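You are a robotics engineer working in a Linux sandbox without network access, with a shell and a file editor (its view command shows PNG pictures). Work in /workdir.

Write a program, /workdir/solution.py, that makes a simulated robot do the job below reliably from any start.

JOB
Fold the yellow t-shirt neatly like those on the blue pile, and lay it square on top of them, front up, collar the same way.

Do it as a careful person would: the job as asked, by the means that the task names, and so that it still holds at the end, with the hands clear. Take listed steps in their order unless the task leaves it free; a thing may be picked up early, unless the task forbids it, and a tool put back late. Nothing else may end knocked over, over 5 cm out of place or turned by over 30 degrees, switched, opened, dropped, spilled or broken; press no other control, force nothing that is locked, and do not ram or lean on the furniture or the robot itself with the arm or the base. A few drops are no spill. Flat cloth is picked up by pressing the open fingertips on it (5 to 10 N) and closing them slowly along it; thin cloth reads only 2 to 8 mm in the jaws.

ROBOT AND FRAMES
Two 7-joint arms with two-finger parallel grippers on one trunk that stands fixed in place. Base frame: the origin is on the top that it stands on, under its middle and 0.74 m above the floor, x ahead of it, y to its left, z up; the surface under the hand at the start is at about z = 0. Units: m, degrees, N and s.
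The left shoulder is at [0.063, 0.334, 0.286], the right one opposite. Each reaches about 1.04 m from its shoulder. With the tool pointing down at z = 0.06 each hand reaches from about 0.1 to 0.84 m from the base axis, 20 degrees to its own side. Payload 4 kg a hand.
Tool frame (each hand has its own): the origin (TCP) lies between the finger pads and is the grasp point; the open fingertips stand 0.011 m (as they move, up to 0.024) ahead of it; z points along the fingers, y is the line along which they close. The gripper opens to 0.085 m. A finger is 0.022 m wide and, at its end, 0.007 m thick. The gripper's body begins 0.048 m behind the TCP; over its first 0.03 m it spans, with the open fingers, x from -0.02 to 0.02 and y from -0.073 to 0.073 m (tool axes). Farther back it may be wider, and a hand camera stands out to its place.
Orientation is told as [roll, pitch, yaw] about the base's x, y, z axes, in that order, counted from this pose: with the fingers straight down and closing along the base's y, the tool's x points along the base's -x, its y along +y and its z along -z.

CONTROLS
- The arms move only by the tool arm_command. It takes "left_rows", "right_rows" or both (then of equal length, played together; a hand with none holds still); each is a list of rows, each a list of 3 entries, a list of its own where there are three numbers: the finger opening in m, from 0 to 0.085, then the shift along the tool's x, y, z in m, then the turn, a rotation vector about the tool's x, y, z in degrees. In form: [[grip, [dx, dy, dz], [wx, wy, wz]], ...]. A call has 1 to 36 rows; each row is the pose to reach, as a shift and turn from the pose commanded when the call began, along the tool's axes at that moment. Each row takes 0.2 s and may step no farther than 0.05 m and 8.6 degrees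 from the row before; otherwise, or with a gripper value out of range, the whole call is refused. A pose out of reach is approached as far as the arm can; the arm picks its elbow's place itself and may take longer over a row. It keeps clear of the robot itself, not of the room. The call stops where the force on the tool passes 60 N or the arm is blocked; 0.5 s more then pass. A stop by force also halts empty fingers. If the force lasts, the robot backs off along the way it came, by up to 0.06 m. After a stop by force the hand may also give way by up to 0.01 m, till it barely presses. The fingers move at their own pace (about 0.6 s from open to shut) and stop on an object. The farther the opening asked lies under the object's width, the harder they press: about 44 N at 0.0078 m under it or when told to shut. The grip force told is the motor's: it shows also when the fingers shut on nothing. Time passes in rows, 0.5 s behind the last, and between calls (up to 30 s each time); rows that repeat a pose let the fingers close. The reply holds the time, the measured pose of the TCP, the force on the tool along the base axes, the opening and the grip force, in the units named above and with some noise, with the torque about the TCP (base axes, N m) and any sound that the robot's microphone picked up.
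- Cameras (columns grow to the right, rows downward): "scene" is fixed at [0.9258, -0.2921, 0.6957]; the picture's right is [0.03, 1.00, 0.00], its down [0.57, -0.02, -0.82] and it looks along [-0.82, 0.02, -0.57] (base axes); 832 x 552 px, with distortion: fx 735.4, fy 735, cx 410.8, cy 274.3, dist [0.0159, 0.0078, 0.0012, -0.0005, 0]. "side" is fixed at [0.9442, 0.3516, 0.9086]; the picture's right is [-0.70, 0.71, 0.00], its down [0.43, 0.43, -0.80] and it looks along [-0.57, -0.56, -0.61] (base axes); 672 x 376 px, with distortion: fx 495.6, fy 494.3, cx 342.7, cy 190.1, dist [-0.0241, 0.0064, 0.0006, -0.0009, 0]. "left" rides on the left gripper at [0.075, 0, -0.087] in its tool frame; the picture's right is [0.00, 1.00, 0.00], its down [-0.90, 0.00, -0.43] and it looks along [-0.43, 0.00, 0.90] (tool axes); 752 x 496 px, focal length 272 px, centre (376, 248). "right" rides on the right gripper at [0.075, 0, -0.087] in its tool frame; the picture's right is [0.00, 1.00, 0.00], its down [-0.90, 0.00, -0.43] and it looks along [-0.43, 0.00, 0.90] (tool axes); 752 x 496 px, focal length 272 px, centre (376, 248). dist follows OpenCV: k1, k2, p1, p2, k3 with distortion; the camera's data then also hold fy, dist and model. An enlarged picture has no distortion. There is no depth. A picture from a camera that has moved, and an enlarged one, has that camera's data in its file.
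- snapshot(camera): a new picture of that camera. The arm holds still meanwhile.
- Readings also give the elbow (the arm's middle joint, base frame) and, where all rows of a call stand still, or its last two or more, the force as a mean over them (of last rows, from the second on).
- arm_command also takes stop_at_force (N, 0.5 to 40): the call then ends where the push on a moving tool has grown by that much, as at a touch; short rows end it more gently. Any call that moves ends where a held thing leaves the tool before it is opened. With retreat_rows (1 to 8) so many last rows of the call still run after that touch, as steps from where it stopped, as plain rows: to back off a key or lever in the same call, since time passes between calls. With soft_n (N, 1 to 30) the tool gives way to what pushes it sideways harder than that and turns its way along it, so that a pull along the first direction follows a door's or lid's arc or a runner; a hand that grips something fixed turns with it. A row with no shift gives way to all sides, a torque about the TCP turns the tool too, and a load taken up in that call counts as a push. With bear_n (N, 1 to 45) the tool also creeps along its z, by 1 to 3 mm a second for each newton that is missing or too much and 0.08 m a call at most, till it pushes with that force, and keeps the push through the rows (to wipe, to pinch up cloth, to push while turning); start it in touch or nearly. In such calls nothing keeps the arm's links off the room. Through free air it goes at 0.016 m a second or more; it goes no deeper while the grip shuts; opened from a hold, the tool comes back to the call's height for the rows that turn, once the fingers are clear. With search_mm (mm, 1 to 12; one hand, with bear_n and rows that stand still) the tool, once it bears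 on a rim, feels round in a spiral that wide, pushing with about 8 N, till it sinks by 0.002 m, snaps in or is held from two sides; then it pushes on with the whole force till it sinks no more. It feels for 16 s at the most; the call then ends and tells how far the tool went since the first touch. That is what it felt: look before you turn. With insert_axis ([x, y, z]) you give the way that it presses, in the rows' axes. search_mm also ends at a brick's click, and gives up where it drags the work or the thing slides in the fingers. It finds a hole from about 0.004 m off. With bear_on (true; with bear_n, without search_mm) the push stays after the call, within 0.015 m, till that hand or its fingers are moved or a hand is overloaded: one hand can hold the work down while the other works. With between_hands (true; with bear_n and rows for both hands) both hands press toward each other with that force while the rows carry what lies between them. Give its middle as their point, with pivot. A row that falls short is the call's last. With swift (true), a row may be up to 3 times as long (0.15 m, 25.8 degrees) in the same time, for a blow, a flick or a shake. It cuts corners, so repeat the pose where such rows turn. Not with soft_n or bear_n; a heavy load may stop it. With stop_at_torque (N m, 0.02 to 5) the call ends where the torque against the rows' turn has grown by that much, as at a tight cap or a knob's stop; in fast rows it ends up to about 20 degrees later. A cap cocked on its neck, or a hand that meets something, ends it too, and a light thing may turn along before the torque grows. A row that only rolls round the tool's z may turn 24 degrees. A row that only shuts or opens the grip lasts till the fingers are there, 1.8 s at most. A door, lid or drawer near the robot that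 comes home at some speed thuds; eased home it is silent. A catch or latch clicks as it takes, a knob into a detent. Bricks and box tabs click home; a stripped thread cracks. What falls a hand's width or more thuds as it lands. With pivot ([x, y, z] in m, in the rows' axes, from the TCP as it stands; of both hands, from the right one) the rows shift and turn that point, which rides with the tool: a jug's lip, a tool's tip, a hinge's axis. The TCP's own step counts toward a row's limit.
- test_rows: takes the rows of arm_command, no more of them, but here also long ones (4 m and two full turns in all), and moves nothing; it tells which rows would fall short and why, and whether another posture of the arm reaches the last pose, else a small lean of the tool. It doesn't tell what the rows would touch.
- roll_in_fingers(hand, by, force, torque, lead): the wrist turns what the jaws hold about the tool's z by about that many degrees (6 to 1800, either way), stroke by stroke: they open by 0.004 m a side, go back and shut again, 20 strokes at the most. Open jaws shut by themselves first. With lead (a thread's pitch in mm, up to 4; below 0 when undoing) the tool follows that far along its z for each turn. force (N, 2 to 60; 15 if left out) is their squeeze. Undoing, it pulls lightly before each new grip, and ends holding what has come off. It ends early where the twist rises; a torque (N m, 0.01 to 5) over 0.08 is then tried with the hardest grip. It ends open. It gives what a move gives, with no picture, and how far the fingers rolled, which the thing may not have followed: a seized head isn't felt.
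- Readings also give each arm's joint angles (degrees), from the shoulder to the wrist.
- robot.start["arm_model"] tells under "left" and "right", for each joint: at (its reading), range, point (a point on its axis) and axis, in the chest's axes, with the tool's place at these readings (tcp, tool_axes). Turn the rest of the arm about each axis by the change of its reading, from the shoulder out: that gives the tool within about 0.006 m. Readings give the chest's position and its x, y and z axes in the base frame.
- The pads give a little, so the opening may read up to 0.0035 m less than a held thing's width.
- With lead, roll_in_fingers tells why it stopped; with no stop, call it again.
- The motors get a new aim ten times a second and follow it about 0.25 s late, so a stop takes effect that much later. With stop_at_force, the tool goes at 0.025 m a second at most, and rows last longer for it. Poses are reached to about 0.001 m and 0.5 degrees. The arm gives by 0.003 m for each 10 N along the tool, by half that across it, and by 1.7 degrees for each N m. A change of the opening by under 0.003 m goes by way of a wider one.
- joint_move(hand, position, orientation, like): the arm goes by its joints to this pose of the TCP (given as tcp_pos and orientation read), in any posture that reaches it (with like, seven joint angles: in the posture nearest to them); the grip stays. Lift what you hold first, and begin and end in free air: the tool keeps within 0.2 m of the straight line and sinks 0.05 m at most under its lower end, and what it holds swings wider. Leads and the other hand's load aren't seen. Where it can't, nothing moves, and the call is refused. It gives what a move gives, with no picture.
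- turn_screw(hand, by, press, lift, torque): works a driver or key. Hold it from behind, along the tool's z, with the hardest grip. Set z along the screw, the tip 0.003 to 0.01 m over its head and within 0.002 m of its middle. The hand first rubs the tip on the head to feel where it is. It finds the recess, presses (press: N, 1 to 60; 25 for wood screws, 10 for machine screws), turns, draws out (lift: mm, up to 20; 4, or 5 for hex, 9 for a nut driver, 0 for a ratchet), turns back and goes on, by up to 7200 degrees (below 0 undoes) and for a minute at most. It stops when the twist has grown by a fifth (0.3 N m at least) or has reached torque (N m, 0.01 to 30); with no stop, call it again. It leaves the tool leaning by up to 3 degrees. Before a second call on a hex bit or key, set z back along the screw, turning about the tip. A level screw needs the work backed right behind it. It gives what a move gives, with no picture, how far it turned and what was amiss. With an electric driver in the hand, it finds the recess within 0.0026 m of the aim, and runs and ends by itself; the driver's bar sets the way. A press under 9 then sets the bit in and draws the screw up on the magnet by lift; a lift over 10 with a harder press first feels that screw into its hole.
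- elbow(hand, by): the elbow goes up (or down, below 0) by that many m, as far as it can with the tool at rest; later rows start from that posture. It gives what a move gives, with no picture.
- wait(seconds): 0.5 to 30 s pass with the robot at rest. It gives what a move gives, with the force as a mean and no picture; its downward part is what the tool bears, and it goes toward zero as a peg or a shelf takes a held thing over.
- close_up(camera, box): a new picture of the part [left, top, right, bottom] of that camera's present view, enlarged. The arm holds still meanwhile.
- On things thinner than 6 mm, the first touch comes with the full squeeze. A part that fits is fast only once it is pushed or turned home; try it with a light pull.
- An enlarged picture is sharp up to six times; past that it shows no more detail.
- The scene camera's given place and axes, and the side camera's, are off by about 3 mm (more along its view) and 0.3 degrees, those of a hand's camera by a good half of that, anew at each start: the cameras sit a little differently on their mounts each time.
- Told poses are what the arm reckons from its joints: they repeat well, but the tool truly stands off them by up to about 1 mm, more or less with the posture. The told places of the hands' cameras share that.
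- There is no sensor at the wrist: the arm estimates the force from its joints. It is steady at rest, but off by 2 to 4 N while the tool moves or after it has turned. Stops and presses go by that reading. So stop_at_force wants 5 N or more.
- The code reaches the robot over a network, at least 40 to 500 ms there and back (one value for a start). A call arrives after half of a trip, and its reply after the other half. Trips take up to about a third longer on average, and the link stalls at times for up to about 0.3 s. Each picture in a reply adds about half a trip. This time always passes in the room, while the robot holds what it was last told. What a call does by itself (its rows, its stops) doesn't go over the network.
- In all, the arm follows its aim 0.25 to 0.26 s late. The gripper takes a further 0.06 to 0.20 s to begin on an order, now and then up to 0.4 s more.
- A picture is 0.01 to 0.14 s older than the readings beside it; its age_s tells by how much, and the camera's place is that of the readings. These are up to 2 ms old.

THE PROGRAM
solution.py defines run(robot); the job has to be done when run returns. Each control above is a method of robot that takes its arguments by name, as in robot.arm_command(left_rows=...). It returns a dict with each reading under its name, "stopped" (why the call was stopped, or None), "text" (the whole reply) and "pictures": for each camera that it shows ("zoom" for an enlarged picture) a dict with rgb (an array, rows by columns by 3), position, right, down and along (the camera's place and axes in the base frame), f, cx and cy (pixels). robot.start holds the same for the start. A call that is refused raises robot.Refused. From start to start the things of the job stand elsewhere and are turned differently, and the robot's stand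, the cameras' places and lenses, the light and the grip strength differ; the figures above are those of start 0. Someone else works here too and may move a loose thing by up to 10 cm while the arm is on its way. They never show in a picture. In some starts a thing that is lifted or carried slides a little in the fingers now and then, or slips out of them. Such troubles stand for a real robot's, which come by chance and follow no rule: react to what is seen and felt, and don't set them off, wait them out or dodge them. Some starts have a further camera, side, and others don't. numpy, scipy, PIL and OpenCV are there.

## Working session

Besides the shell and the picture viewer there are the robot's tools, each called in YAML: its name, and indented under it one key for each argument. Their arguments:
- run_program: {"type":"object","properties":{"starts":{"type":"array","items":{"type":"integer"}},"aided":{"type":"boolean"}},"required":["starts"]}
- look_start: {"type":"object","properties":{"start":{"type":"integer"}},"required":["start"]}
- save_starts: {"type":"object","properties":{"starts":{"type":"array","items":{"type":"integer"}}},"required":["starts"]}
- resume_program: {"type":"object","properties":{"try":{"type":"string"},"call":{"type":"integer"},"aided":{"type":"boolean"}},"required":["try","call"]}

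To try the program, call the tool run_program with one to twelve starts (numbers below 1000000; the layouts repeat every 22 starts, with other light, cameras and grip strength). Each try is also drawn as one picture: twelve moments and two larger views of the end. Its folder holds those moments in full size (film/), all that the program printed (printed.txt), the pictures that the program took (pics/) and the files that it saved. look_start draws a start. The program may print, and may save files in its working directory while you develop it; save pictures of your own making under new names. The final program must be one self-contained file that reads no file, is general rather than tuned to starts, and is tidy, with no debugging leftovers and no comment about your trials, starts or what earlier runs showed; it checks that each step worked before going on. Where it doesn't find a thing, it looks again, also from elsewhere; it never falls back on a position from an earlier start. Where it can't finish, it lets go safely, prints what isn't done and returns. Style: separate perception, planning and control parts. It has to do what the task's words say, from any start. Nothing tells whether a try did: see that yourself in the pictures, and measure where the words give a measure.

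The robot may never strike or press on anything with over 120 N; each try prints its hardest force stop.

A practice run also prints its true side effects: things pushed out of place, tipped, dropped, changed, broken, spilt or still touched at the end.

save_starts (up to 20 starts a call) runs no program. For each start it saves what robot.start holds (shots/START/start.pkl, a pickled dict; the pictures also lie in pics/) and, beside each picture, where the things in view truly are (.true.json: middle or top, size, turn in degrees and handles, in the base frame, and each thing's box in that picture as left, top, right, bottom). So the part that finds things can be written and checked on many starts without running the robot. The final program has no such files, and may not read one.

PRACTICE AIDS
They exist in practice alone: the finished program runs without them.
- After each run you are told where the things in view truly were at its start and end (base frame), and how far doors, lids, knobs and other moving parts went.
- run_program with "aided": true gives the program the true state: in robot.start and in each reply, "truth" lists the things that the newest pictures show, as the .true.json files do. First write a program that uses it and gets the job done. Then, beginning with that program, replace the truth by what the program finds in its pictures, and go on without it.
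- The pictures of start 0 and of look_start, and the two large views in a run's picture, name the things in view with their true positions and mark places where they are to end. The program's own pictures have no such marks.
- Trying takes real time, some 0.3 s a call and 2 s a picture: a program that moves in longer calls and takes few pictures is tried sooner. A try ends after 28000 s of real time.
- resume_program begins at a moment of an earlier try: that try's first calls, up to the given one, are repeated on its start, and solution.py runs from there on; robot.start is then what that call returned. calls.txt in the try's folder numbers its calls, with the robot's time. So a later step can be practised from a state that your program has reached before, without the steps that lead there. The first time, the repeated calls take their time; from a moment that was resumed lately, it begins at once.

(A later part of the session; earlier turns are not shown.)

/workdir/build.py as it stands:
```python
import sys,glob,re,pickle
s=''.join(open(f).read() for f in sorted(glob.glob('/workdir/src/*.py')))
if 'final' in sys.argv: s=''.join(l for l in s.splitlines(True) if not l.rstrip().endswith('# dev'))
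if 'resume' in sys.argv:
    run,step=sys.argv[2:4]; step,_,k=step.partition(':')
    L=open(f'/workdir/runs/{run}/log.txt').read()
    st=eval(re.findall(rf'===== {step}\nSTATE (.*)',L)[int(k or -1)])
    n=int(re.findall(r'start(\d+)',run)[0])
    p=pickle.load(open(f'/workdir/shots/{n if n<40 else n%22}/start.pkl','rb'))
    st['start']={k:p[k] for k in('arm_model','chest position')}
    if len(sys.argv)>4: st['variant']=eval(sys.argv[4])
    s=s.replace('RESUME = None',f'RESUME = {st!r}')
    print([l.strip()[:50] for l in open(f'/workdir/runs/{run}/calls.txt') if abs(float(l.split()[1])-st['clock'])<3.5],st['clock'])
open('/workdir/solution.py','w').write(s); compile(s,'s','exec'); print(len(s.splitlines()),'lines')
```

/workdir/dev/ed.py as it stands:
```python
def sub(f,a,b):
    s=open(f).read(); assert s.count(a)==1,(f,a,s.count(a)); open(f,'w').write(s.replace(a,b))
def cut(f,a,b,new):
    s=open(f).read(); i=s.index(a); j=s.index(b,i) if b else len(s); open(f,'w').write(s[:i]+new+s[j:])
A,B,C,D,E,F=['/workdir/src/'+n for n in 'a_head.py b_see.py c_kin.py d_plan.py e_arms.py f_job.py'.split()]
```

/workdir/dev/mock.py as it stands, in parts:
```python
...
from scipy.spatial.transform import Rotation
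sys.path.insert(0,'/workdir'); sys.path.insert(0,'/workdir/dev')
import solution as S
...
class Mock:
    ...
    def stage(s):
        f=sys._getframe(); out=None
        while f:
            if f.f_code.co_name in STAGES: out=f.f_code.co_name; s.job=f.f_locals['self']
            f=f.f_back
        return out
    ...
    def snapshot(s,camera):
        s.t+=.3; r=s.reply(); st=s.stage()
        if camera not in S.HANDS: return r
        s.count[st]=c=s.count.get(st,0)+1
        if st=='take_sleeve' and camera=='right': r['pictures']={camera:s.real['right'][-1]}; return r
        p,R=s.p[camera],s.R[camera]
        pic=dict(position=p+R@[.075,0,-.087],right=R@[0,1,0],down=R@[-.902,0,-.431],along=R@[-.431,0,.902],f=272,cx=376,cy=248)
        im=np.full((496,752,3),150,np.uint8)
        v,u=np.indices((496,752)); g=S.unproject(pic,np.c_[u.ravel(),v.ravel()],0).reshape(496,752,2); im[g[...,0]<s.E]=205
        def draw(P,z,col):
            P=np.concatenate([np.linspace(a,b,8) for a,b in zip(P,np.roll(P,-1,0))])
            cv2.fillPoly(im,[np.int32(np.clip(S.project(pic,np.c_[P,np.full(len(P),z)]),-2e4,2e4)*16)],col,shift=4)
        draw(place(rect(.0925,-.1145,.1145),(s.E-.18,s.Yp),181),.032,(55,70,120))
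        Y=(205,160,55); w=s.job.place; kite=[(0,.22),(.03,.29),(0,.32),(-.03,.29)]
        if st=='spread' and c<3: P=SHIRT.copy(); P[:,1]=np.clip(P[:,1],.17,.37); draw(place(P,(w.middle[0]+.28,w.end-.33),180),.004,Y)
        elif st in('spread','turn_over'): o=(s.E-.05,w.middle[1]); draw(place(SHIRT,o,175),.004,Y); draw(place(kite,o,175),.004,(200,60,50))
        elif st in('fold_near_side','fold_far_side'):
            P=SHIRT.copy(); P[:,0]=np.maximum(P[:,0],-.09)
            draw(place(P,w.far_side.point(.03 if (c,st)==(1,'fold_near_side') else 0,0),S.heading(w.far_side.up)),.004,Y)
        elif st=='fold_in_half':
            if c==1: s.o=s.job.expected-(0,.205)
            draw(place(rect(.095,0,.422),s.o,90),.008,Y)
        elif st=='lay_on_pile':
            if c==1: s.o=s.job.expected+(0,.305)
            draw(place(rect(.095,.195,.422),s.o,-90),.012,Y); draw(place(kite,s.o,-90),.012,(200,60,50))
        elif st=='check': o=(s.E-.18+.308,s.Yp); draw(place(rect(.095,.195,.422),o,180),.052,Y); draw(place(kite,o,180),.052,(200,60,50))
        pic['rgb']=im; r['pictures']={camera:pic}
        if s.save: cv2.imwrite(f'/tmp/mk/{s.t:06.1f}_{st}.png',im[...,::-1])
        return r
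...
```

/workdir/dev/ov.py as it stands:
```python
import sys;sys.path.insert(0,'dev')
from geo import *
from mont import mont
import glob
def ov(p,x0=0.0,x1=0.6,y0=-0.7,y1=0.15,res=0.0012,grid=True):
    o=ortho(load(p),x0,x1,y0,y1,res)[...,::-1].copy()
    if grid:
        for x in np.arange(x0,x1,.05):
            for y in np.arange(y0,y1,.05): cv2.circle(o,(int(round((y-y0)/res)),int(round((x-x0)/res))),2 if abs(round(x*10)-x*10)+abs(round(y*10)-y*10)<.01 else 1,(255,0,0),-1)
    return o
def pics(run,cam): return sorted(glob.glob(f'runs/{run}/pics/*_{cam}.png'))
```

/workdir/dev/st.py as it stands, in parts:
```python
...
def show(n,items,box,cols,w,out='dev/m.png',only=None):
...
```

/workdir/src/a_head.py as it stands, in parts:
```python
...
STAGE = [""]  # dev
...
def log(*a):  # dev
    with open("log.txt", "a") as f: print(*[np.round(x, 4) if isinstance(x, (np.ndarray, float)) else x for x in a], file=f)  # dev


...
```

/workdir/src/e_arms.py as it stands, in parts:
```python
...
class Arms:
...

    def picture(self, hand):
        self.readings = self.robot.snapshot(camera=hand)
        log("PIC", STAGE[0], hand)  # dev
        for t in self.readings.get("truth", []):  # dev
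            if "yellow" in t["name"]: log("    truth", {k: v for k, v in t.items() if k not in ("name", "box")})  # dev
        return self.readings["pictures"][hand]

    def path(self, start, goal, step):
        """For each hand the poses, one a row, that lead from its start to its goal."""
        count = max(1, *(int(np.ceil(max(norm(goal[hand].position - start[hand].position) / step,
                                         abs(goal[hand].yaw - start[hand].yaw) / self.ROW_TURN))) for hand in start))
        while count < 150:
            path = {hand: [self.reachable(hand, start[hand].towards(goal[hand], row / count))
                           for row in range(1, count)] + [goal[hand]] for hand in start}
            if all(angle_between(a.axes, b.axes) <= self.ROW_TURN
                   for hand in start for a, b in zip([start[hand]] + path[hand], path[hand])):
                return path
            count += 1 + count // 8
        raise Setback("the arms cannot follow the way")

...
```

run_program:
  starts: [44,45,46,47,48,49,50,51,60,61,62,64]
  aided: true

```text
start 44: the program crashed; ended at 19 s after 6 calls; force stops 0; side effects: none; picture: runs/009_start44/film.png
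truly, at the start (base frame, m): yellow t-shirt middle [0.286, -0.251, 0.035], its own corners (two of the hem, then the upper outer ends) [[0.33, -0.236, 0.003], [0.288, -0.239, 0.001], [0.225, -0.191, 0.001], [0.328, -0.347, 0.001]], the middle of its top edge [0.237, -0.277, 0.007], 21% lying open; folded blue t-shirt middle [0.339, 0.125, 0.031], turned 91.0 degrees; folded blue t-shirt middle [0.34, 0.134, 0.01], turned 89.0 degrees
truly, at the end (base frame, m): yellow t-shirt middle [0.286, -0.251, 0.035], its own corners (two of the hem, then the upper outer ends) [[0.33, -0.236, 0.003], [0.288, -0.239, 0.001], [0.225, -0.191, 0.001], [0.328, -0.347, 0.001]], the middle of its top edge [0.237, -0.277, 0.007], 21% lying open; folded blue t-shirt middle [0.339, 0.125, 0.031], turned 91.0 degrees; folded blue t-shirt middle [0.34, 0.134, 0.01], turned 89.0 degrees
Traceback (most recent call last):
  File "solution.py", line 1154, in run
    if job.pile: log("STATE", repr(dict(index=index, clock=job.arms.readings["clock"], edge=float(job.edge), pile=[np.array(v).tolist() for v in vars(job.pile).values()], expected=np.array(job.expected).tolist(), poses={h: [np.array(v).tolist() for v in vars(p).values()] for h, p in job.arms.poses.items()})))  # dev
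                                                           ~~~~~~~~~~~~~~~~~^^^^^^^^^
KeyError: 'clock'

start 45: the program crashed; ended at 19 s after 6 calls; force stops 0; side effects: none; picture: runs/009_start45/film.png
truly, at the start (base frame, m): yellow t-shirt middle [0.3, -0.295, 0.035], its own corners (two of the hem, then the upper outer ends) [[0.346, -0.299, 0.003], [0.307, -0.284, 0.001], [0.269, -0.216, 0.001], [0.299, -0.4, 0.001]], the middle of its top edge [0.245, -0.299, 0.007], 21% lying open; folded blue t-shirt middle [0.289, 0.125, 0.031], turned 91.0 degrees; folded blue t-shirt middle [0.29, 0.133, 0.01], turned 89.0 degrees
truly, at the end (base frame, m): yellow t-shirt middle [0.3, -0.295, 0.035], its own corners (two of the hem, then the upper outer ends) [[0.346, -0.299, 0.003], [0.307, -0.284, 0.001], [0.269, -0.216, 0.001], [0.299, -0.4, 0.001]], the middle of its top edge [0.245, -0.299, 0.007], 21% lying open; folded blue t-shirt middle [0.289, 0.125, 0.031], turned 91.0 degrees; folded blue t-shirt middle [0.29, 0.133, 0.01], turned 89.0 degrees
Traceback (most recent call last):
  File "solution.py", line 1154, in run
    if job.pile: log("STATE", repr(dict(index=index, clock=job.arms.readings["clock"], edge=float(job.edge), pile=[np.array(v).tolist() for v in vars(job.pile).values()], expected=np.array(job.expected).tolist(), poses={h: [np.array(v).tolist() for v in vars(p).values()] for h, p in job.arms.poses.items()})))  # dev
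                                                           ~~~~~~~~~~~~~~~~~^^^^^^^^^
KeyError: 'clock'

start 46: the program crashed; ended at 18 s after 6 calls; force stops 0; side effects: none; picture: runs/009_start46/film.png
truly, at the start (base frame, m): yellow t-shirt middle [0.388, -0.288, 0.035], its own corners (two of the hem, then the upper outer ends) [[0.435, -0.287, 0.003], [0.394, -0.277, 0.001], [0.349, -0.212, 0.001], [0.398, -0.393, 0.001]], the middle of its top edge [0.334, -0.298, 0.007], 20% lying open; folded blue t-shirt middle [0.339, 0.125, 0.031], turned 91.0 degrees; folded blue t-shirt middle [0.34, 0.134, 0.01], turned 89.0 degrees
truly, at the end (base frame, m): yellow t-shirt middle [0.388, -0.288, 0.035], its own corners (two of the hem, then the upper outer ends) [[0.435, -0.287, 0.003], [0.394, -0.277, 0.001], [0.349, -0.212, 0.001], [0.398, -0.393, 0.001]], the middle of its top edge [0.334, -0.298, 0.007], 20% lying open; folded blue t-shirt middle [0.339, 0.125, 0.031], turned 91.0 degrees; folded blue t-shirt middle [0.34, 0.134, 0.01], turned 89.0 degrees
Traceback (most recent call last):
  File "solution.py", line 1154, in run
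    if job.pile: log("STATE", repr(dict(index=index, clock=job.arms.readings["clock"], edge=float(job.edge), pile=[np.array(v).tolist() for v in vars(job.pile).values()], expected=np.array(job.expected).tolist(), poses={h: [np.array(v).tolist() for v in vars(p).values()] for h, p in job.arms.poses.items()})))  # dev
                                                           ~~~~~~~~~~~~~~~~~^^^^^^^^^
KeyError: 'clock'

start 47: the program crashed; ended at 25 s after 8 calls; force stops 0; side effects: none; picture: runs/009_start47/film.png
truly, at the start (base frame, m): yellow t-shirt middle [0.292, -0.099, 0.035], its own corners (two of the hem, then the upper outer ends) [[0.334, -0.079, 0.003], [0.293, -0.086, 0.001], [0.225, -0.046, 0.001], [0.344, -0.19, 0.001]], the middle of its top edge [0.246, -0.13, 0.007], 21% lying open
truly, at the end (base frame, m): yellow t-shirt middle [0.292, -0.099, 0.035], its own corners (two of the hem, then the upper outer ends) [[0.334, -0.079, 0.003], [0.293, -0.086, 0.001], [0.225, -0.046, 0.001], [0.344, -0.19, 0.001]], the middle of its top edge [0.246, -0.13, 0.007], 21% lying open; folded blue t-shirt middle [0.289, 0.275, 0.031], turned 91.0 degrees; folded blue t-shirt middle [0.29, 0.283, 0.01], turned 89.0 degrees
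Traceback (most recent call last):
  File "solution.py", line 1154, in run
    if job.pile: log("STATE", repr(dict(index=index, clock=job.arms.readings["clock"], edge=float(job.edge), pile=[np.array(v).tolist() for v in vars(job.pile).values()], expected=np.array(job.expected).tolist(), poses={h: [np.array(v).tolist() for v in vars(p).values()] for h, p in job.arms.poses.items()})))  # dev
                                                           ~~~~~~~~~~~~~~~~~^^^^^^^^^
KeyError: 'clock'

start 48: the program crashed; ended at 22 s after 8 calls; force stops 0; side effects: none; picture: runs/009_start48/film.png
truly, at the start (base frame, m): yellow t-shirt middle [0.26, -0.254, 0.035], its own corners (two of the hem, then the upper outer ends) [[0.305, -0.243, 0.003], [0.263, -0.241, 0.001], [0.205, -0.188, 0.001], [0.292, -0.353, 0.001]], the middle of its top edge [0.209, -0.275, 0.007], 21% lying open; folded blue t-shirt middle [0.239, 0.075, 0.031], turned 91.0 degrees; folded blue t-shirt middle [0.24, 0.083, 0.01], turned 89.0 degrees
truly, at the end (base frame, m): yellow t-shirt middle [0.26, -0.254, 0.035], its own corners (two of the hem, then the upper outer ends) [[0.305, -0.243, 0.003], [0.263, -0.241, 0.001], [0.205, -0.188, 0.001], [0.292, -0.353, 0.001]], the middle of its top edge [0.209, -0.275, 0.007], 21% lying open; folded blue t-shirt middle [0.239, 0.075, 0.031], turned 91.0 degrees; folded blue t-shirt middle [0.24, 0.083, 0.01], turned 89.0 degrees
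Traceback (most recent call last):
  File "solution.py", line 1154, in run
    if job.pile: log("STATE", repr(dict(index=index, clock=job.arms.readings["clock"], edge=float(job.edge), pile=[np.array(v).tolist() for v in vars(job.pile).values()], expected=np.array(job.expected).tolist(), poses={h: [np.array(v).tolist() for v in vars(p).values()] for h, p in job.arms.poses.items()})))  # dev
                                                           ~~~~~~~~~~~~~~~~~^^^^^^^^^
KeyError: 'clock'

start 49: the program crashed; ended at 24 s after 8 calls; force stops 0; side effects: none; picture: runs/009_start49/film.png
truly, at the start (base frame, m): yellow t-shirt middle [0.334, -0.189, 0.035], its own corners (two of the hem, then the upper outer ends) [[0.379, -0.202, 0.003], [0.343, -0.18, 0.001], [0.32, -0.105, 0.001], [0.312, -0.291, 0.001]], the middle of its top edge [0.279, -0.181, 0.007], 20% lying open; folded blue t-shirt middle [0.339, 0.225, 0.031], turned 91.0 degrees
truly, at the end (base frame, m): yellow t-shirt middle [0.334, -0.189, 0.035], its own corners (two of the hem, then the upper outer ends) [[0.379, -0.202, 0.003], [0.343, -0.18, 0.001], [0.32, -0.105, 0.001], [0.312, -0.291, 0.001]], the middle of its top edge [0.279, -0.181, 0.007], 20% lying open; folded blue t-shirt middle [0.339, 0.225, 0.031], turned 91.0 degrees; folded blue t-shirt middle [0.34, 0.234, 0.01], turned 89.0 degrees
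Traceback (most recent call last):
  File "solution.py", line 1154, in run
    if job.pile: log("STATE", repr(dict(index=index, clock=job.arms.readings["clock"], edge=float(job.edge), pile=[np.array(v).tolist() for v in vars(job.pile).values()], expected=np.array(job.expected).tolist(), poses={h: [np.array(v).tolist() for v in vars(p).values()] for h, p in job.arms.poses.items()})))  # dev
                                                           ~~~~~~~~~~~~~~~~~^^^^^^^^^
KeyError: 'clock'

start 50: the program crashed; ended at 22 s after 6 calls; force stops 0; side effects: none; picture: runs/009_start50/film.png
truly, at the start (base frame, m): yellow t-shirt middle [0.261, -0.32, 0.035], its own corners (two of the hem, then the upper outer ends) [[0.306, -0.334, 0.003], [0.27, -0.311, 0.001], [0.248, -0.236, 0.001], [0.238, -0.422, 0.001]], the middle of its top edge [0.206, -0.312, 0.007], 21% lying open; folded blue t-shirt middle [0.339, 0.025, 0.031], turned 91.0 degrees; folded blue t-shirt middle [0.34, 0.034, 0.01], turned 89.0 degrees
truly, at the end (base frame, m): yellow t-shirt middle [0.261, -0.32, 0.035], its own corners (two of the hem, then the upper outer ends) [[0.306, -0.334, 0.003], [0.27, -0.311, 0.001], [0.248, -0.236, 0.001], [0.238, -0.422, 0.001]], the middle of its top edge [0.206, -0.312, 0.007], 21% lying open; folded blue t-shirt middle [0.339, 0.025, 0.031], turned 91.0 degrees; folded blue t-shirt middle [0.34, 0.034, 0.01], turned 89.0 degrees
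Traceback (most recent call last):
  File "solution.py", line 1154, in run
    if job.pile: log("STATE", repr(dict(index=index, clock=job.arms.readings["clock"], edge=float(job.edge), pile=[np.array(v).tolist() for v in vars(job.pile).values()], expected=np.array(job.expected).tolist(), poses={h: [np.array(v).tolist() for v in vars(p).values()] for h, p in job.arms.poses.items()})))  # dev
                                                           ~~~~~~~~~~~~~~~~~^^^^^^^^^
KeyError: 'clock'

start 51: the program crashed; ended at 22 s after 8 calls; force stops 0; side effects: none; picture: runs/009_start51/film.png
truly, at the start (base frame, m): yellow t-shirt middle [0.324, -0.065, 0.035], its own corners (two of the hem, then the upper outer ends) [[0.368, -0.052, 0.003], [0.327, -0.052, 0.001], [0.267, 0.0, 0.001], [0.358, -0.163, 0.001]], the middle of its top edge [0.273, -0.087, 0.007], 21% lying open; folded blue t-shirt middle [0.339, 0.325, 0.031], turned 91.0 degrees; folded blue t-shirt middle [0.34, 0.334, 0.01], turned 89.0 degrees
truly, at the end (base frame, m): yellow t-shirt middle [0.324, -0.065, 0.035], its own corners (two of the hem, then the upper outer ends) [[0.368, -0.052, 0.003], [0.327, -0.052, 0.001], [0.267, 0.0, 0.001], [0.358, -0.163, 0.001]], the middle of its top edge [0.273, -0.087, 0.007], 21% lying open; folded blue t-shirt middle [0.339, 0.325, 0.031], turned 91.0 degrees; folded blue t-shirt middle [0.34, 0.334, 0.01], turned 89.0 degrees
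Traceback (most recent call last):
  File "solution.py", line 1154, in run
    if job.pile: log("STATE", repr(dict(index=index, clock=job.arms.readings["clock"], edge=float(job.edge), pile=[np.array(v).tolist() for v in vars(job.pile).values()], expected=np.array(job.expected).tolist(), poses={h: [np.array(v).tolist() for v in vars(p).values()] for h, p in job.arms.poses.items()})))  # dev
                                                           ~~~~~~~~~~~~~~~~~^^^^^^^^^
KeyError: 'clock'

start 60: the program crashed; ended at 22 s after 8 calls; force stops 0; side effects: none; picture: runs/009_start60/film.png
truly, at the start (base frame, m): yellow t-shirt middle [0.286, -0.278, 0.035], its own corners (two of the hem, then the upper outer ends) [[0.331, -0.268, 0.003], [0.29, -0.265, 0.001], [0.233, -0.211, 0.001], [0.316, -0.378, 0.001]], the middle of its top edge [0.234, -0.298, 0.007], 21% lying open; folded blue t-shirt middle [0.239, 0.125, 0.031], turned 91.0 degrees
truly, at the end (base frame, m): yellow t-shirt middle [0.286, -0.278, 0.035], its own corners (two of the hem, then the upper outer ends) [[0.331, -0.268, 0.003], [0.29, -0.265, 0.001], [0.233, -0.211, 0.001], [0.316, -0.378, 0.001]], the middle of its top edge [0.234, -0.298, 0.007], 21% lying open; folded blue t-shirt middle [0.239, 0.125, 0.031], turned 91.0 degrees; folded blue t-shirt middle [0.24, 0.133, 0.01], turned 89.0 degrees
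Traceback (most recent call last):
  File "solution.py", line 1154, in run
    if job.pile: log("STATE", repr(dict(index=index, clock=job.arms.readings["clock"], edge=float(job.edge), pile=[np.array(v).tolist() for v in vars(job.pile).values()], expected=np.array(job.expected).tolist(), poses={h: [np.array(v).tolist() for v in vars(p).values()] for h, p in job.arms.poses.items()})))  # dev
                                                           ~~~~~~~~~~~~~~~~~^^^^^^^^^
KeyError: 'clock'

start 61: the program crashed; ended at 24 s after 8 calls; force stops 0; side effects: none; picture: runs/009_start61/film.png
truly, at the start (base frame, m): yellow t-shirt middle [0.248, -0.251, 0.035], its own corners (two of the hem, then the upper outer ends) [[0.293, -0.239, 0.003], [0.251, -0.238, 0.001], [0.192, -0.186, 0.001], [0.281, -0.35, 0.001]], the middle of its top edge [0.197, -0.272, 0.007], 21% lying open
truly, at the end (base frame, m): yellow t-shirt middle [0.248, -0.251, 0.035], its own corners (two of the hem, then the upper outer ends) [[0.293, -0.239, 0.003], [0.251, -0.238, 0.001], [0.192, -0.186, 0.001], [0.281, -0.35, 0.001]], the middle of its top edge [0.197, -0.272, 0.007], 21% lying open; folded blue t-shirt middle [0.239, 0.175, 0.031], turned 91.0 degrees; folded blue t-shirt middle [0.24, 0.183, 0.01], turned 89.0 degrees
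Traceback (most recent call last):
  File "solution.py", line 1154, in run
    if job.pile: log("STATE", repr(dict(index=index, clock=job.arms.readings["clock"], edge=float(job.edge), pile=[np.array(v).tolist() for v in vars(job.pile).values()], expected=np.array(job.expected).tolist(), poses={h: [np.array(v).tolist() for v in vars(p).values()] for h, p in job.arms.poses.items()})))  # dev
                                                           ~~~~~~~~~~~~~~~~~^^^^^^^^^
KeyError: 'clock'

start 62: the program crashed; ended at 24 s after 8 calls; force stops 0; side effects: none; picture: runs/009_start62/film.png
truly, at the start (base frame, m): yellow t-shirt middle [0.31, -0.055, 0.035], its own corners (two of the hem, then the upper outer ends) [[0.354, -0.041, 0.003], [0.313, -0.043, 0.001], [0.25, 0.006, 0.001], [0.351, -0.152, 0.001]], the middle of its top edge [0.261, -0.081, 0.007], 21% lying open
truly, at the end (base frame, m): yellow t-shirt middle [0.31, -0.055, 0.035], its own corners (two of the hem, then the upper outer ends) [[0.354, -0.041, 0.003], [0.313, -0.043, 0.001], [0.25, 0.006, 0.001], [0.351, -0.152, 0.001]], the middle of its top edge [0.261, -0.081, 0.007], 21% lying open; folded blue t-shirt middle [0.289, 0.275, 0.031], turned 91.0 degrees; folded blue t-shirt middle [0.29, 0.283, 0.01], turned 89.0 degrees
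Traceback (most recent call last):
  File "solution.py", line 1154, in run
    if job.pile: log("STATE", repr(dict(index=index, clock=job.arms.readings["clock"], edge=float(job.edge), pile=[np.array(v).tolist() for v in vars(job.pile).values()], expected=np.array(job.expected).tolist(), poses={h: [np.array(v).tolist() for v in vars(p).values()] for h, p in job.arms.poses.items()})))  # dev
                                                           ~~~~~~~~~~~~~~~~~^^^^^^^^^
KeyError: 'clock'

start 64: the program crashed; ended at 21 s after 6 calls; force stops 0; side effects: none; picture: runs/009_start64/film.png
truly, at the start (base frame, m): yellow t-shirt middle [0.308, -0.371, 0.035], its own corners (two of the hem, then the upper outer ends) [[0.354, -0.374, 0.003], [0.315, -0.36, 0.001], [0.275, -0.292, 0.001], [0.31, -0.476, 0.001]], the middle of its top edge [0.253, -0.376, 0.007], 21% lying open; folded blue t-shirt middle [0.289, 0.025, 0.031], turned 91.0 degrees; folded blue t-shirt middle [0.29, 0.033, 0.01], turned 89.0 degrees
truly, at the end (base frame, m): yellow t-shirt middle [0.308, -0.371, 0.035], its own corners (two of the hem, then the upper outer ends) [[0.354, -0.374, 0.003], [0.315, -0.36, 0.001], [0.275, -0.292, 0.001], [0.31, -0.476, 0.001]], the middle of its top edge [0.253, -0.376, 0.007], 21% lying open; folded blue t-shirt middle [0.289, 0.025, 0.031], turned 91.0 degrees; folded blue t-shirt middle [0.29, 0.033, 0.01], turned 89.0 degrees
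Traceback (most recent call last):
  File "solution.py", line 1154, in run
    if job.pile: log("STATE", repr(dict(index=index, clock=job.arms.readings["clock"], edge=float(job.edge), pile=[np.array(v).tolist() for v in vars(job.pile).values()], expected=np.array(job.expected).tolist(), poses={h: [np.array(v).tolist() for v in vars(p).values()] for h, p in job.arms.poses.items()})))  # dev
                                                           ~~~~~~~~~~~~~~~~~^^^^^^^^^
KeyError: 'clock'
```

```bash
cd /workdir; rm -rf runs/009_*; python3 - <<'EOF'
import sys; sys.path.insert(0,'/workdir/dev')
from ed import *
cut(E,'    def picture(self, hand):','    def path(','''    def picture(self, hand):
        reply = self.robot.snapshot(camera=hand)
        log("PIC", STAGE[0], hand)  # dev
        for t in reply.get("truth", []):  # dev
            if "yellow" in t["name"]: log("    truth", {k: v for k, v in t.items() if k not in ("name", "box")})  # dev
        return reply["pictures"][hand]

''')
s=open(F).read()
s+='''        except Exception: log(traceback.format_exc()); print("CRASH"); return  # dev
'''
open(F,'w').write(s)
sub('/workdir/dev/mock.py',"s.t+=.3; r=s.reply(); st=s.stage()","s.t+=.3; r={'pictures':{camera:None}}; st=s.stage()")
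EOF
python3 build.py; python3 dev/mock.py 0 3
```

```text
1162 lines
0 t=117 {('fold_in_half', 'arms'): 0.022, ('lay_on_pile', 'arms'): 0.023}
3 t=124 {('fold_in_half', 'arms'): 0.022, ('lay_on_pile', 'arms'): 0.022}
```

run_program:
  starts: [44,45,46,47,48,49,50,51,60,61,62,64]
  aided: true

```text
start 44: the program ran to its end; ended at 71 s after 34 calls; force stops 0; side effects: none; picture: runs/010_start44/film.png
truly, at the start (base frame, m): yellow t-shirt middle [0.286, -0.251, 0.035], its own corners (two of the hem, then the upper outer ends) [[0.33, -0.236, 0.003], [0.288, -0.239, 0.001], [0.225, -0.191, 0.001], [0.328, -0.347, 0.001]], the middle of its top edge [0.237, -0.277, 0.007], 21% lying open; folded blue t-shirt middle [0.339, 0.125, 0.031], turned 91.0 degrees; folded blue t-shirt middle [0.34, 0.134, 0.01], turned 89.0 degrees
truly, at the end (base frame, m): yellow t-shirt middle [0.292, -0.206, 0.009], its own corners (two of the hem, then the upper outer ends) [[0.367, -0.448, 0.009], [0.237, -0.366, 0.013], [0.301, -0.066, 0.001], [0.499, -0.116, 0.007]], the middle of its top edge [0.31, -0.179, 0.026], 57% lying open; folded blue t-shirt middle [0.339, 0.125, 0.031], turned 91.0 degrees; folded blue t-shirt middle [0.34, 0.134, 0.01], turned 89.0 degrees
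Setback in fold_far_side: the first fold is not straight.

start 45: the program ran to its end; ended at 49 s after 22 calls; force stops 0; side effects: te shirt is still touched; picture: runs/010_start45/film.png
truly, at the start (base frame, m): yellow t-shirt middle [0.3, -0.295, 0.035], its own corners (two of the hem, then the upper outer ends) [[0.346, -0.299, 0.003], [0.307, -0.284, 0.001], [0.269, -0.216, 0.001], [0.299, -0.4, 0.001]], the middle of its top edge [0.245, -0.299, 0.007], 21% lying open; folded blue t-shirt middle [0.289, 0.125, 0.031], turned 91.0 degrees; folded blue t-shirt middle [0.29, 0.133, 0.01], turned 89.0 degrees
truly, at the end (base frame, m): yellow t-shirt middle [0.248, -0.289, 0.079], its own corners (two of the hem, then the upper outer ends) [[0.399, -0.446, 0.002], [0.392, -0.142, 0.013], [0.167, -0.07, 0.17], [0.186, -0.486, 0.183]], the middle of its top edge [0.223, -0.285, 0.053], 52% lying open; folded blue t-shirt middle [0.289, 0.125, 0.031], turned 91.0 degrees; folded blue t-shirt middle [0.29, 0.133, 0.01], turned 89.0 degrees; teal basin middle [-0.05, -0.77, 0.05], turned 94.0 degrees
Setback in spread: the shirt slipped out of the fingers.

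start 46: the program ran to its end; ended at 76 s after 34 calls; force stops 0; side effects: none; picture: runs/010_start46/film.png
truly, at the start (base frame, m): yellow t-shirt middle [0.388, -0.288, 0.035], its own corners (two of the hem, then the upper outer ends) [[0.435, -0.287, 0.003], [0.394, -0.277, 0.001], [0.349, -0.212, 0.001], [0.398, -0.393, 0.001]], the middle of its top edge [0.334, -0.298, 0.007], 20% lying open; folded blue t-shirt middle [0.339, 0.125, 0.031], turned 91.0 degrees; folded blue t-shirt middle [0.34, 0.134, 0.01], turned 89.0 degrees
truly, at the end (base frame, m): yellow t-shirt middle [0.312, -0.211, 0.008], its own corners (two of the hem, then the upper outer ends) [[0.398, -0.47, 0.01], [0.246, -0.372, 0.017], [0.328, -0.034, 0.006], [0.529, -0.137, 0.004]], the middle of its top edge [0.285, -0.043, 0.002], 67% lying open; folded blue t-shirt middle [0.339, 0.125, 0.031], turned 91.0 degrees; folded blue t-shirt middle [0.34, 0.134, 0.01], turned 89.0 degrees
Setback in fold_far_side: the first fold is not straight.

start 47: the program ran to its end; ended at 81 s after 32 calls; force stops 0; side effects: te shirt is still touched; picture: runs/010_start47/film.png
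truly, at the start (base frame, m): yellow t-shirt middle [0.292, -0.099, 0.035], its own corners (two of the hem, then the upper outer ends) [[0.334, -0.079, 0.003], [0.293, -0.086, 0.001], [0.225, -0.046, 0.001], [0.344, -0.19, 0.001]], the middle of its top edge [0.246, -0.13, 0.007], 21% lying open
truly, at the end (base frame, m): yellow t-shirt middle [0.245, -0.253, 0.042], its own corners (two of the hem, then the upper outer ends) [[0.248, -0.073, 0.002], [0.142, -0.156, 0.18], [0.204, -0.457, 0.129], [0.484, -0.198, 0.009]], the middle of its top edge [0.322, -0.405, 0.002], 57% lying open; teal basin middle [-0.05, -0.62, 0.05], turned 94.0 degrees
Setback in fold_near_side: the shirt does not lie flat on its face.

start 48: the program ran to its end; ended at 80 s after 40 calls; force stops 0; side effects: none; picture: runs/010_start48/film.png
truly, at the start (base frame, m): yellow t-shirt middle [0.26, -0.254, 0.035], its own corners (two of the hem, then the upper outer ends) [[0.305, -0.243, 0.003], [0.263, -0.241, 0.001], [0.205, -0.188, 0.001], [0.292, -0.353, 0.001]], the middle of its top edge [0.209, -0.275, 0.007], 21% lying open; folded blue t-shirt middle [0.239, 0.075, 0.031], turned 91.0 degrees; folded blue t-shirt middle [0.24, 0.083, 0.01], turned 89.0 degrees
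truly, at the end (base frame, m): yellow t-shirt middle [0.254, -0.247, 0.007], its own corners (two of the hem, then the upper outer ends) [[0.32, -0.482, 0.003], [0.209, -0.401, 0.016], [0.21, -0.056, 0.007], [0.432, -0.196, -0.051]], the middle of its top edge [0.236, -0.117, 0.002], 59% lying open; folded blue t-shirt middle [0.239, 0.075, 0.031], turned 91.0 degrees; folded blue t-shirt middle [0.24, 0.083, 0.01], turned 89.0 degrees
Setback in fold_far_side: the first fold is not straight.

start 49: the program ran to its end; ended at 141 s after 65 calls; force stops 0; side effects: none; picture: runs/010_start49/film.png
truly, at the start (base frame, m): yellow t-shirt middle [0.334, -0.189, 0.035], its own corners (two of the hem, then the upper outer ends) [[0.379, -0.202, 0.003], [0.343, -0.18, 0.001], [0.32, -0.105, 0.001], [0.312, -0.291, 0.001]], the middle of its top edge [0.279, -0.181, 0.007], 20% lying open; folded blue t-shirt middle [0.339, 0.225, 0.031], turned 91.0 degrees
truly, at the end (base frame, m): yellow t-shirt middle [0.334, 0.221, 0.048], its own corners (two of the hem, then the upper outer ends) [[0.313, 0.202, 0.052], [0.335, 0.254, 0.047], [0.221, 0.254, 0.01], [0.238, 0.167, 0.043]], the middle of its top edge [0.227, 0.205, 0.012], 35% lying open; folded blue t-shirt middle [0.344, 0.225, 0.031], turned 92.0 degrees; folded blue t-shirt middle [0.344, 0.233, 0.01], turned 89.0 degrees

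start 50: the program ran to its end; ended at 83 s after 34 calls; force stops 0; side effects: none; picture: runs/010_start50/film.png
truly, at the start (base frame, m): yellow t-shirt middle [0.261, -0.32, 0.035], its own corners (two of the hem, then the upper outer ends) [[0.306, -0.334, 0.003], [0.27, -0.311, 0.001], [0.248, -0.236, 0.001], [0.238, -0.422, 0.001]], the middle of its top edge [0.206, -0.312, 0.007], 21% lying open; folded blue t-shirt middle [0.339, 0.025, 0.031], turned 91.0 degrees; folded blue t-shirt middle [0.34, 0.034, 0.01], turned 89.0 degrees
truly, at the end (base frame, m): yellow t-shirt middle [0.302, -0.303, 0.009], its own corners (two of the hem, then the upper outer ends) [[0.361, -0.559, 0.013], [0.226, -0.456, 0.007], [0.304, -0.129, 0.005], [0.52, -0.233, 0.002]], the middle of its top edge [0.27, -0.156, 0.002], 64% lying open; folded blue t-shirt middle [0.339, 0.025, 0.031], turned 91.0 degrees; folded blue t-shirt middle [0.34, 0.034, 0.01], turned 89.0 degrees
Setback in fold_far_side: the first fold is not straight.

start 51: the program ran to its end; ended at 77 s after 36 calls; force stops 0; side effects: none; picture: runs/010_start51/film.png
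truly, at the start (base frame, m): yellow t-shirt middle [0.324, -0.065, 0.035], its own corners (two of the hem, then the upper outer ends) [[0.368, -0.052, 0.003], [0.327, -0.052, 0.001], [0.267, 0.0, 0.001], [0.358, -0.163, 0.001]], the middle of its top edge [0.273, -0.087, 0.007], 21% lying open; folded blue t-shirt middle [0.339, 0.325, 0.031], turned 91.0 degrees; folded blue t-shirt middle [0.34, 0.334, 0.01], turned 89.0 degrees
truly, at the end (base frame, m): yellow t-shirt middle [0.29, -0.189, 0.01], its own corners (two of the hem, then the upper outer ends) [[0.322, -0.425, 0.006], [0.265, -0.319, 0.006], [0.293, -0.055, 0.005], [0.504, -0.162, 0.01]], the middle of its top edge [0.265, -0.068, 0.002], 53% lying open; folded blue t-shirt middle [0.339, 0.325, 0.031], turned 91.0 degrees; folded blue t-shirt middle [0.34, 0.334, 0.01], turned 89.0 degrees
Setback in fold_far_side: the first fold is not straight.

start 60: the program ran to its end; ended at 65 s after 33 calls; force stops 0; side effects: te shirt is still touched; picture: runs/010_start60/film.png
truly, at the start (base frame, m): yellow t-shirt middle [0.286, -0.278, 0.035], its own corners (two of the hem, then the upper outer ends) [[0.331, -0.268, 0.003], [0.29, -0.265, 0.001], [0.233, -0.211, 0.001], [0.316, -0.378, 0.001]], the middle of its top edge [0.234, -0.298, 0.007], 21% lying open; folded blue t-shirt middle [0.239, 0.125, 0.031], turned 91.0 degrees
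truly, at the end (base frame, m): yellow t-shirt middle [0.191, -0.213, 0.027], its own corners (two of the hem, then the upper outer ends) [[0.334, -0.442, 0.002], [0.109, -0.406, 0.073], [0.067, -0.08, 0.107], [0.405, -0.095, 0.008]], the middle of its top edge [0.198, -0.137, 0.006], 63% lying open; folded blue t-shirt middle [0.239, 0.125, 0.031], turned 91.0 degrees; folded blue t-shirt middle [0.24, 0.133, 0.01], turned 89.0 degrees; teal basin middle [-0.1, -0.77, 0.05], turned 94.0 degrees
Setback in fold_near_side: a move ended early (out of reach).

start 61: the program ran to its end; ended at 80 s after 33 calls; force stops 0; side effects: te shirt is still touched; picture: runs/010_start61/film.png
truly, at the start (base frame, m): yellow t-shirt middle [0.248, -0.251, 0.035], its own corners (two of the hem, then the upper outer ends) [[0.293, -0.239, 0.003], [0.251, -0.238, 0.001], [0.192, -0.186, 0.001], [0.281, -0.35, 0.001]], the middle of its top edge [0.197, -0.272, 0.007], 21% lying open
truly, at the end (base frame, m): yellow t-shirt middle [0.209, -0.214, 0.028], its own corners (two of the hem, then the upper outer ends) [[0.326, -0.457, 0.004], [0.119, -0.396, 0.085], [0.102, -0.07, 0.115], [0.431, -0.111, 0.001]], the middle of its top edge [0.176, -0.062, 0.002], 66% lying open; folded blue t-shirt middle [0.239, 0.175, 0.031], turned 91.0 degrees; folded blue t-shirt middle [0.24, 0.183, 0.01], turned 89.0 degrees; teal basin middle [-0.1, -0.72, 0.05], turned 94.0 degrees
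Setback in fold_near_side: a move ended early (out of reach).

start 62: the program ran to its end; ended at 61 s after 27 calls; force stops 0; side effects: te shirt is still touched; picture: runs/010_start62/film.png
truly, at the start (base frame, m): yellow t-shirt middle [0.31, -0.055, 0.035], its own corners (two of the hem, then the upper outer ends) [[0.354, -0.041, 0.003], [0.313, -0.043, 0.001], [0.25, 0.006, 0.001], [0.351, -0.152, 0.001]], the middle of its top edge [0.261, -0.081, 0.007], 21% lying open
truly, at the end (base frame, m): yellow t-shirt middle [0.185, -0.079, 0.056], its own corners (two of the hem, then the upper outer ends) [[0.245, -0.076, 0.002], [0.203, 0.027, 0.161], [0.134, 0.08, 0.019], [0.218, -0.316, 0.001]], the middle of its top edge [0.152, -0.154, 0.002], 26% lying open; folded blue t-shirt middle [0.289, 0.275, 0.031], turned 91.0 degrees; folded blue t-shirt middle [0.29, 0.283, 0.01], turned 89.0 degrees
Setback in turn_over: the shirt is not where it should be.

start 64: the program ran to its end; ended at 61 s after 26 calls; force stops 0; side effects: te shirt is still touched; picture: runs/010_start64/film.png
truly, at the start (base frame, m): yellow t-shirt middle [0.308, -0.371, 0.035], its own corners (two of the hem, then the upper outer ends) [[0.354, -0.374, 0.003], [0.315, -0.36, 0.001], [0.275, -0.292, 0.001], [0.31, -0.476, 0.001]], the middle of its top edge [0.253, -0.376, 0.007], 21% lying open; folded blue t-shirt middle [0.289, 0.025, 0.031], turned 91.0 degrees; folded blue t-shirt middle [0.29, 0.033, 0.01], turned 89.0 degrees
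truly, at the end (base frame, m): yellow t-shirt middle [0.211, -0.312, 0.037], its own corners (two of the hem, then the upper outer ends) [[0.27, -0.305, 0.011], [0.199, -0.154, 0.165], [0.289, -0.16, 0.001], [0.246, -0.568, 0.012]], the middle of its top edge [0.251, -0.411, 0.002], 34% lying open; folded blue t-shirt middle [0.289, 0.025, 0.031], turned 91.0 degrees; folded blue t-shirt middle [0.29, 0.033, 0.01], turned 89.0 degrees
Setback in turn_over: a move ended early (out of reach).
```

```bash
cd /workdir; python3 -c "
import sys; sys.path.insert(0,'dev')
from st import *
show(10,[('spread','left',0)],(0.1,0.56,-0.5,0.13),6,300,'dev/m2.png')
show(10,[('turn_over','right',0),('fold_near_side','left',0),('fold_far_side','right',0)],(0.05,0.56,-0.6,0.1),6,300,only=[44,46,48,49,50,51,60,61])
"
```

```text
(no output)
```

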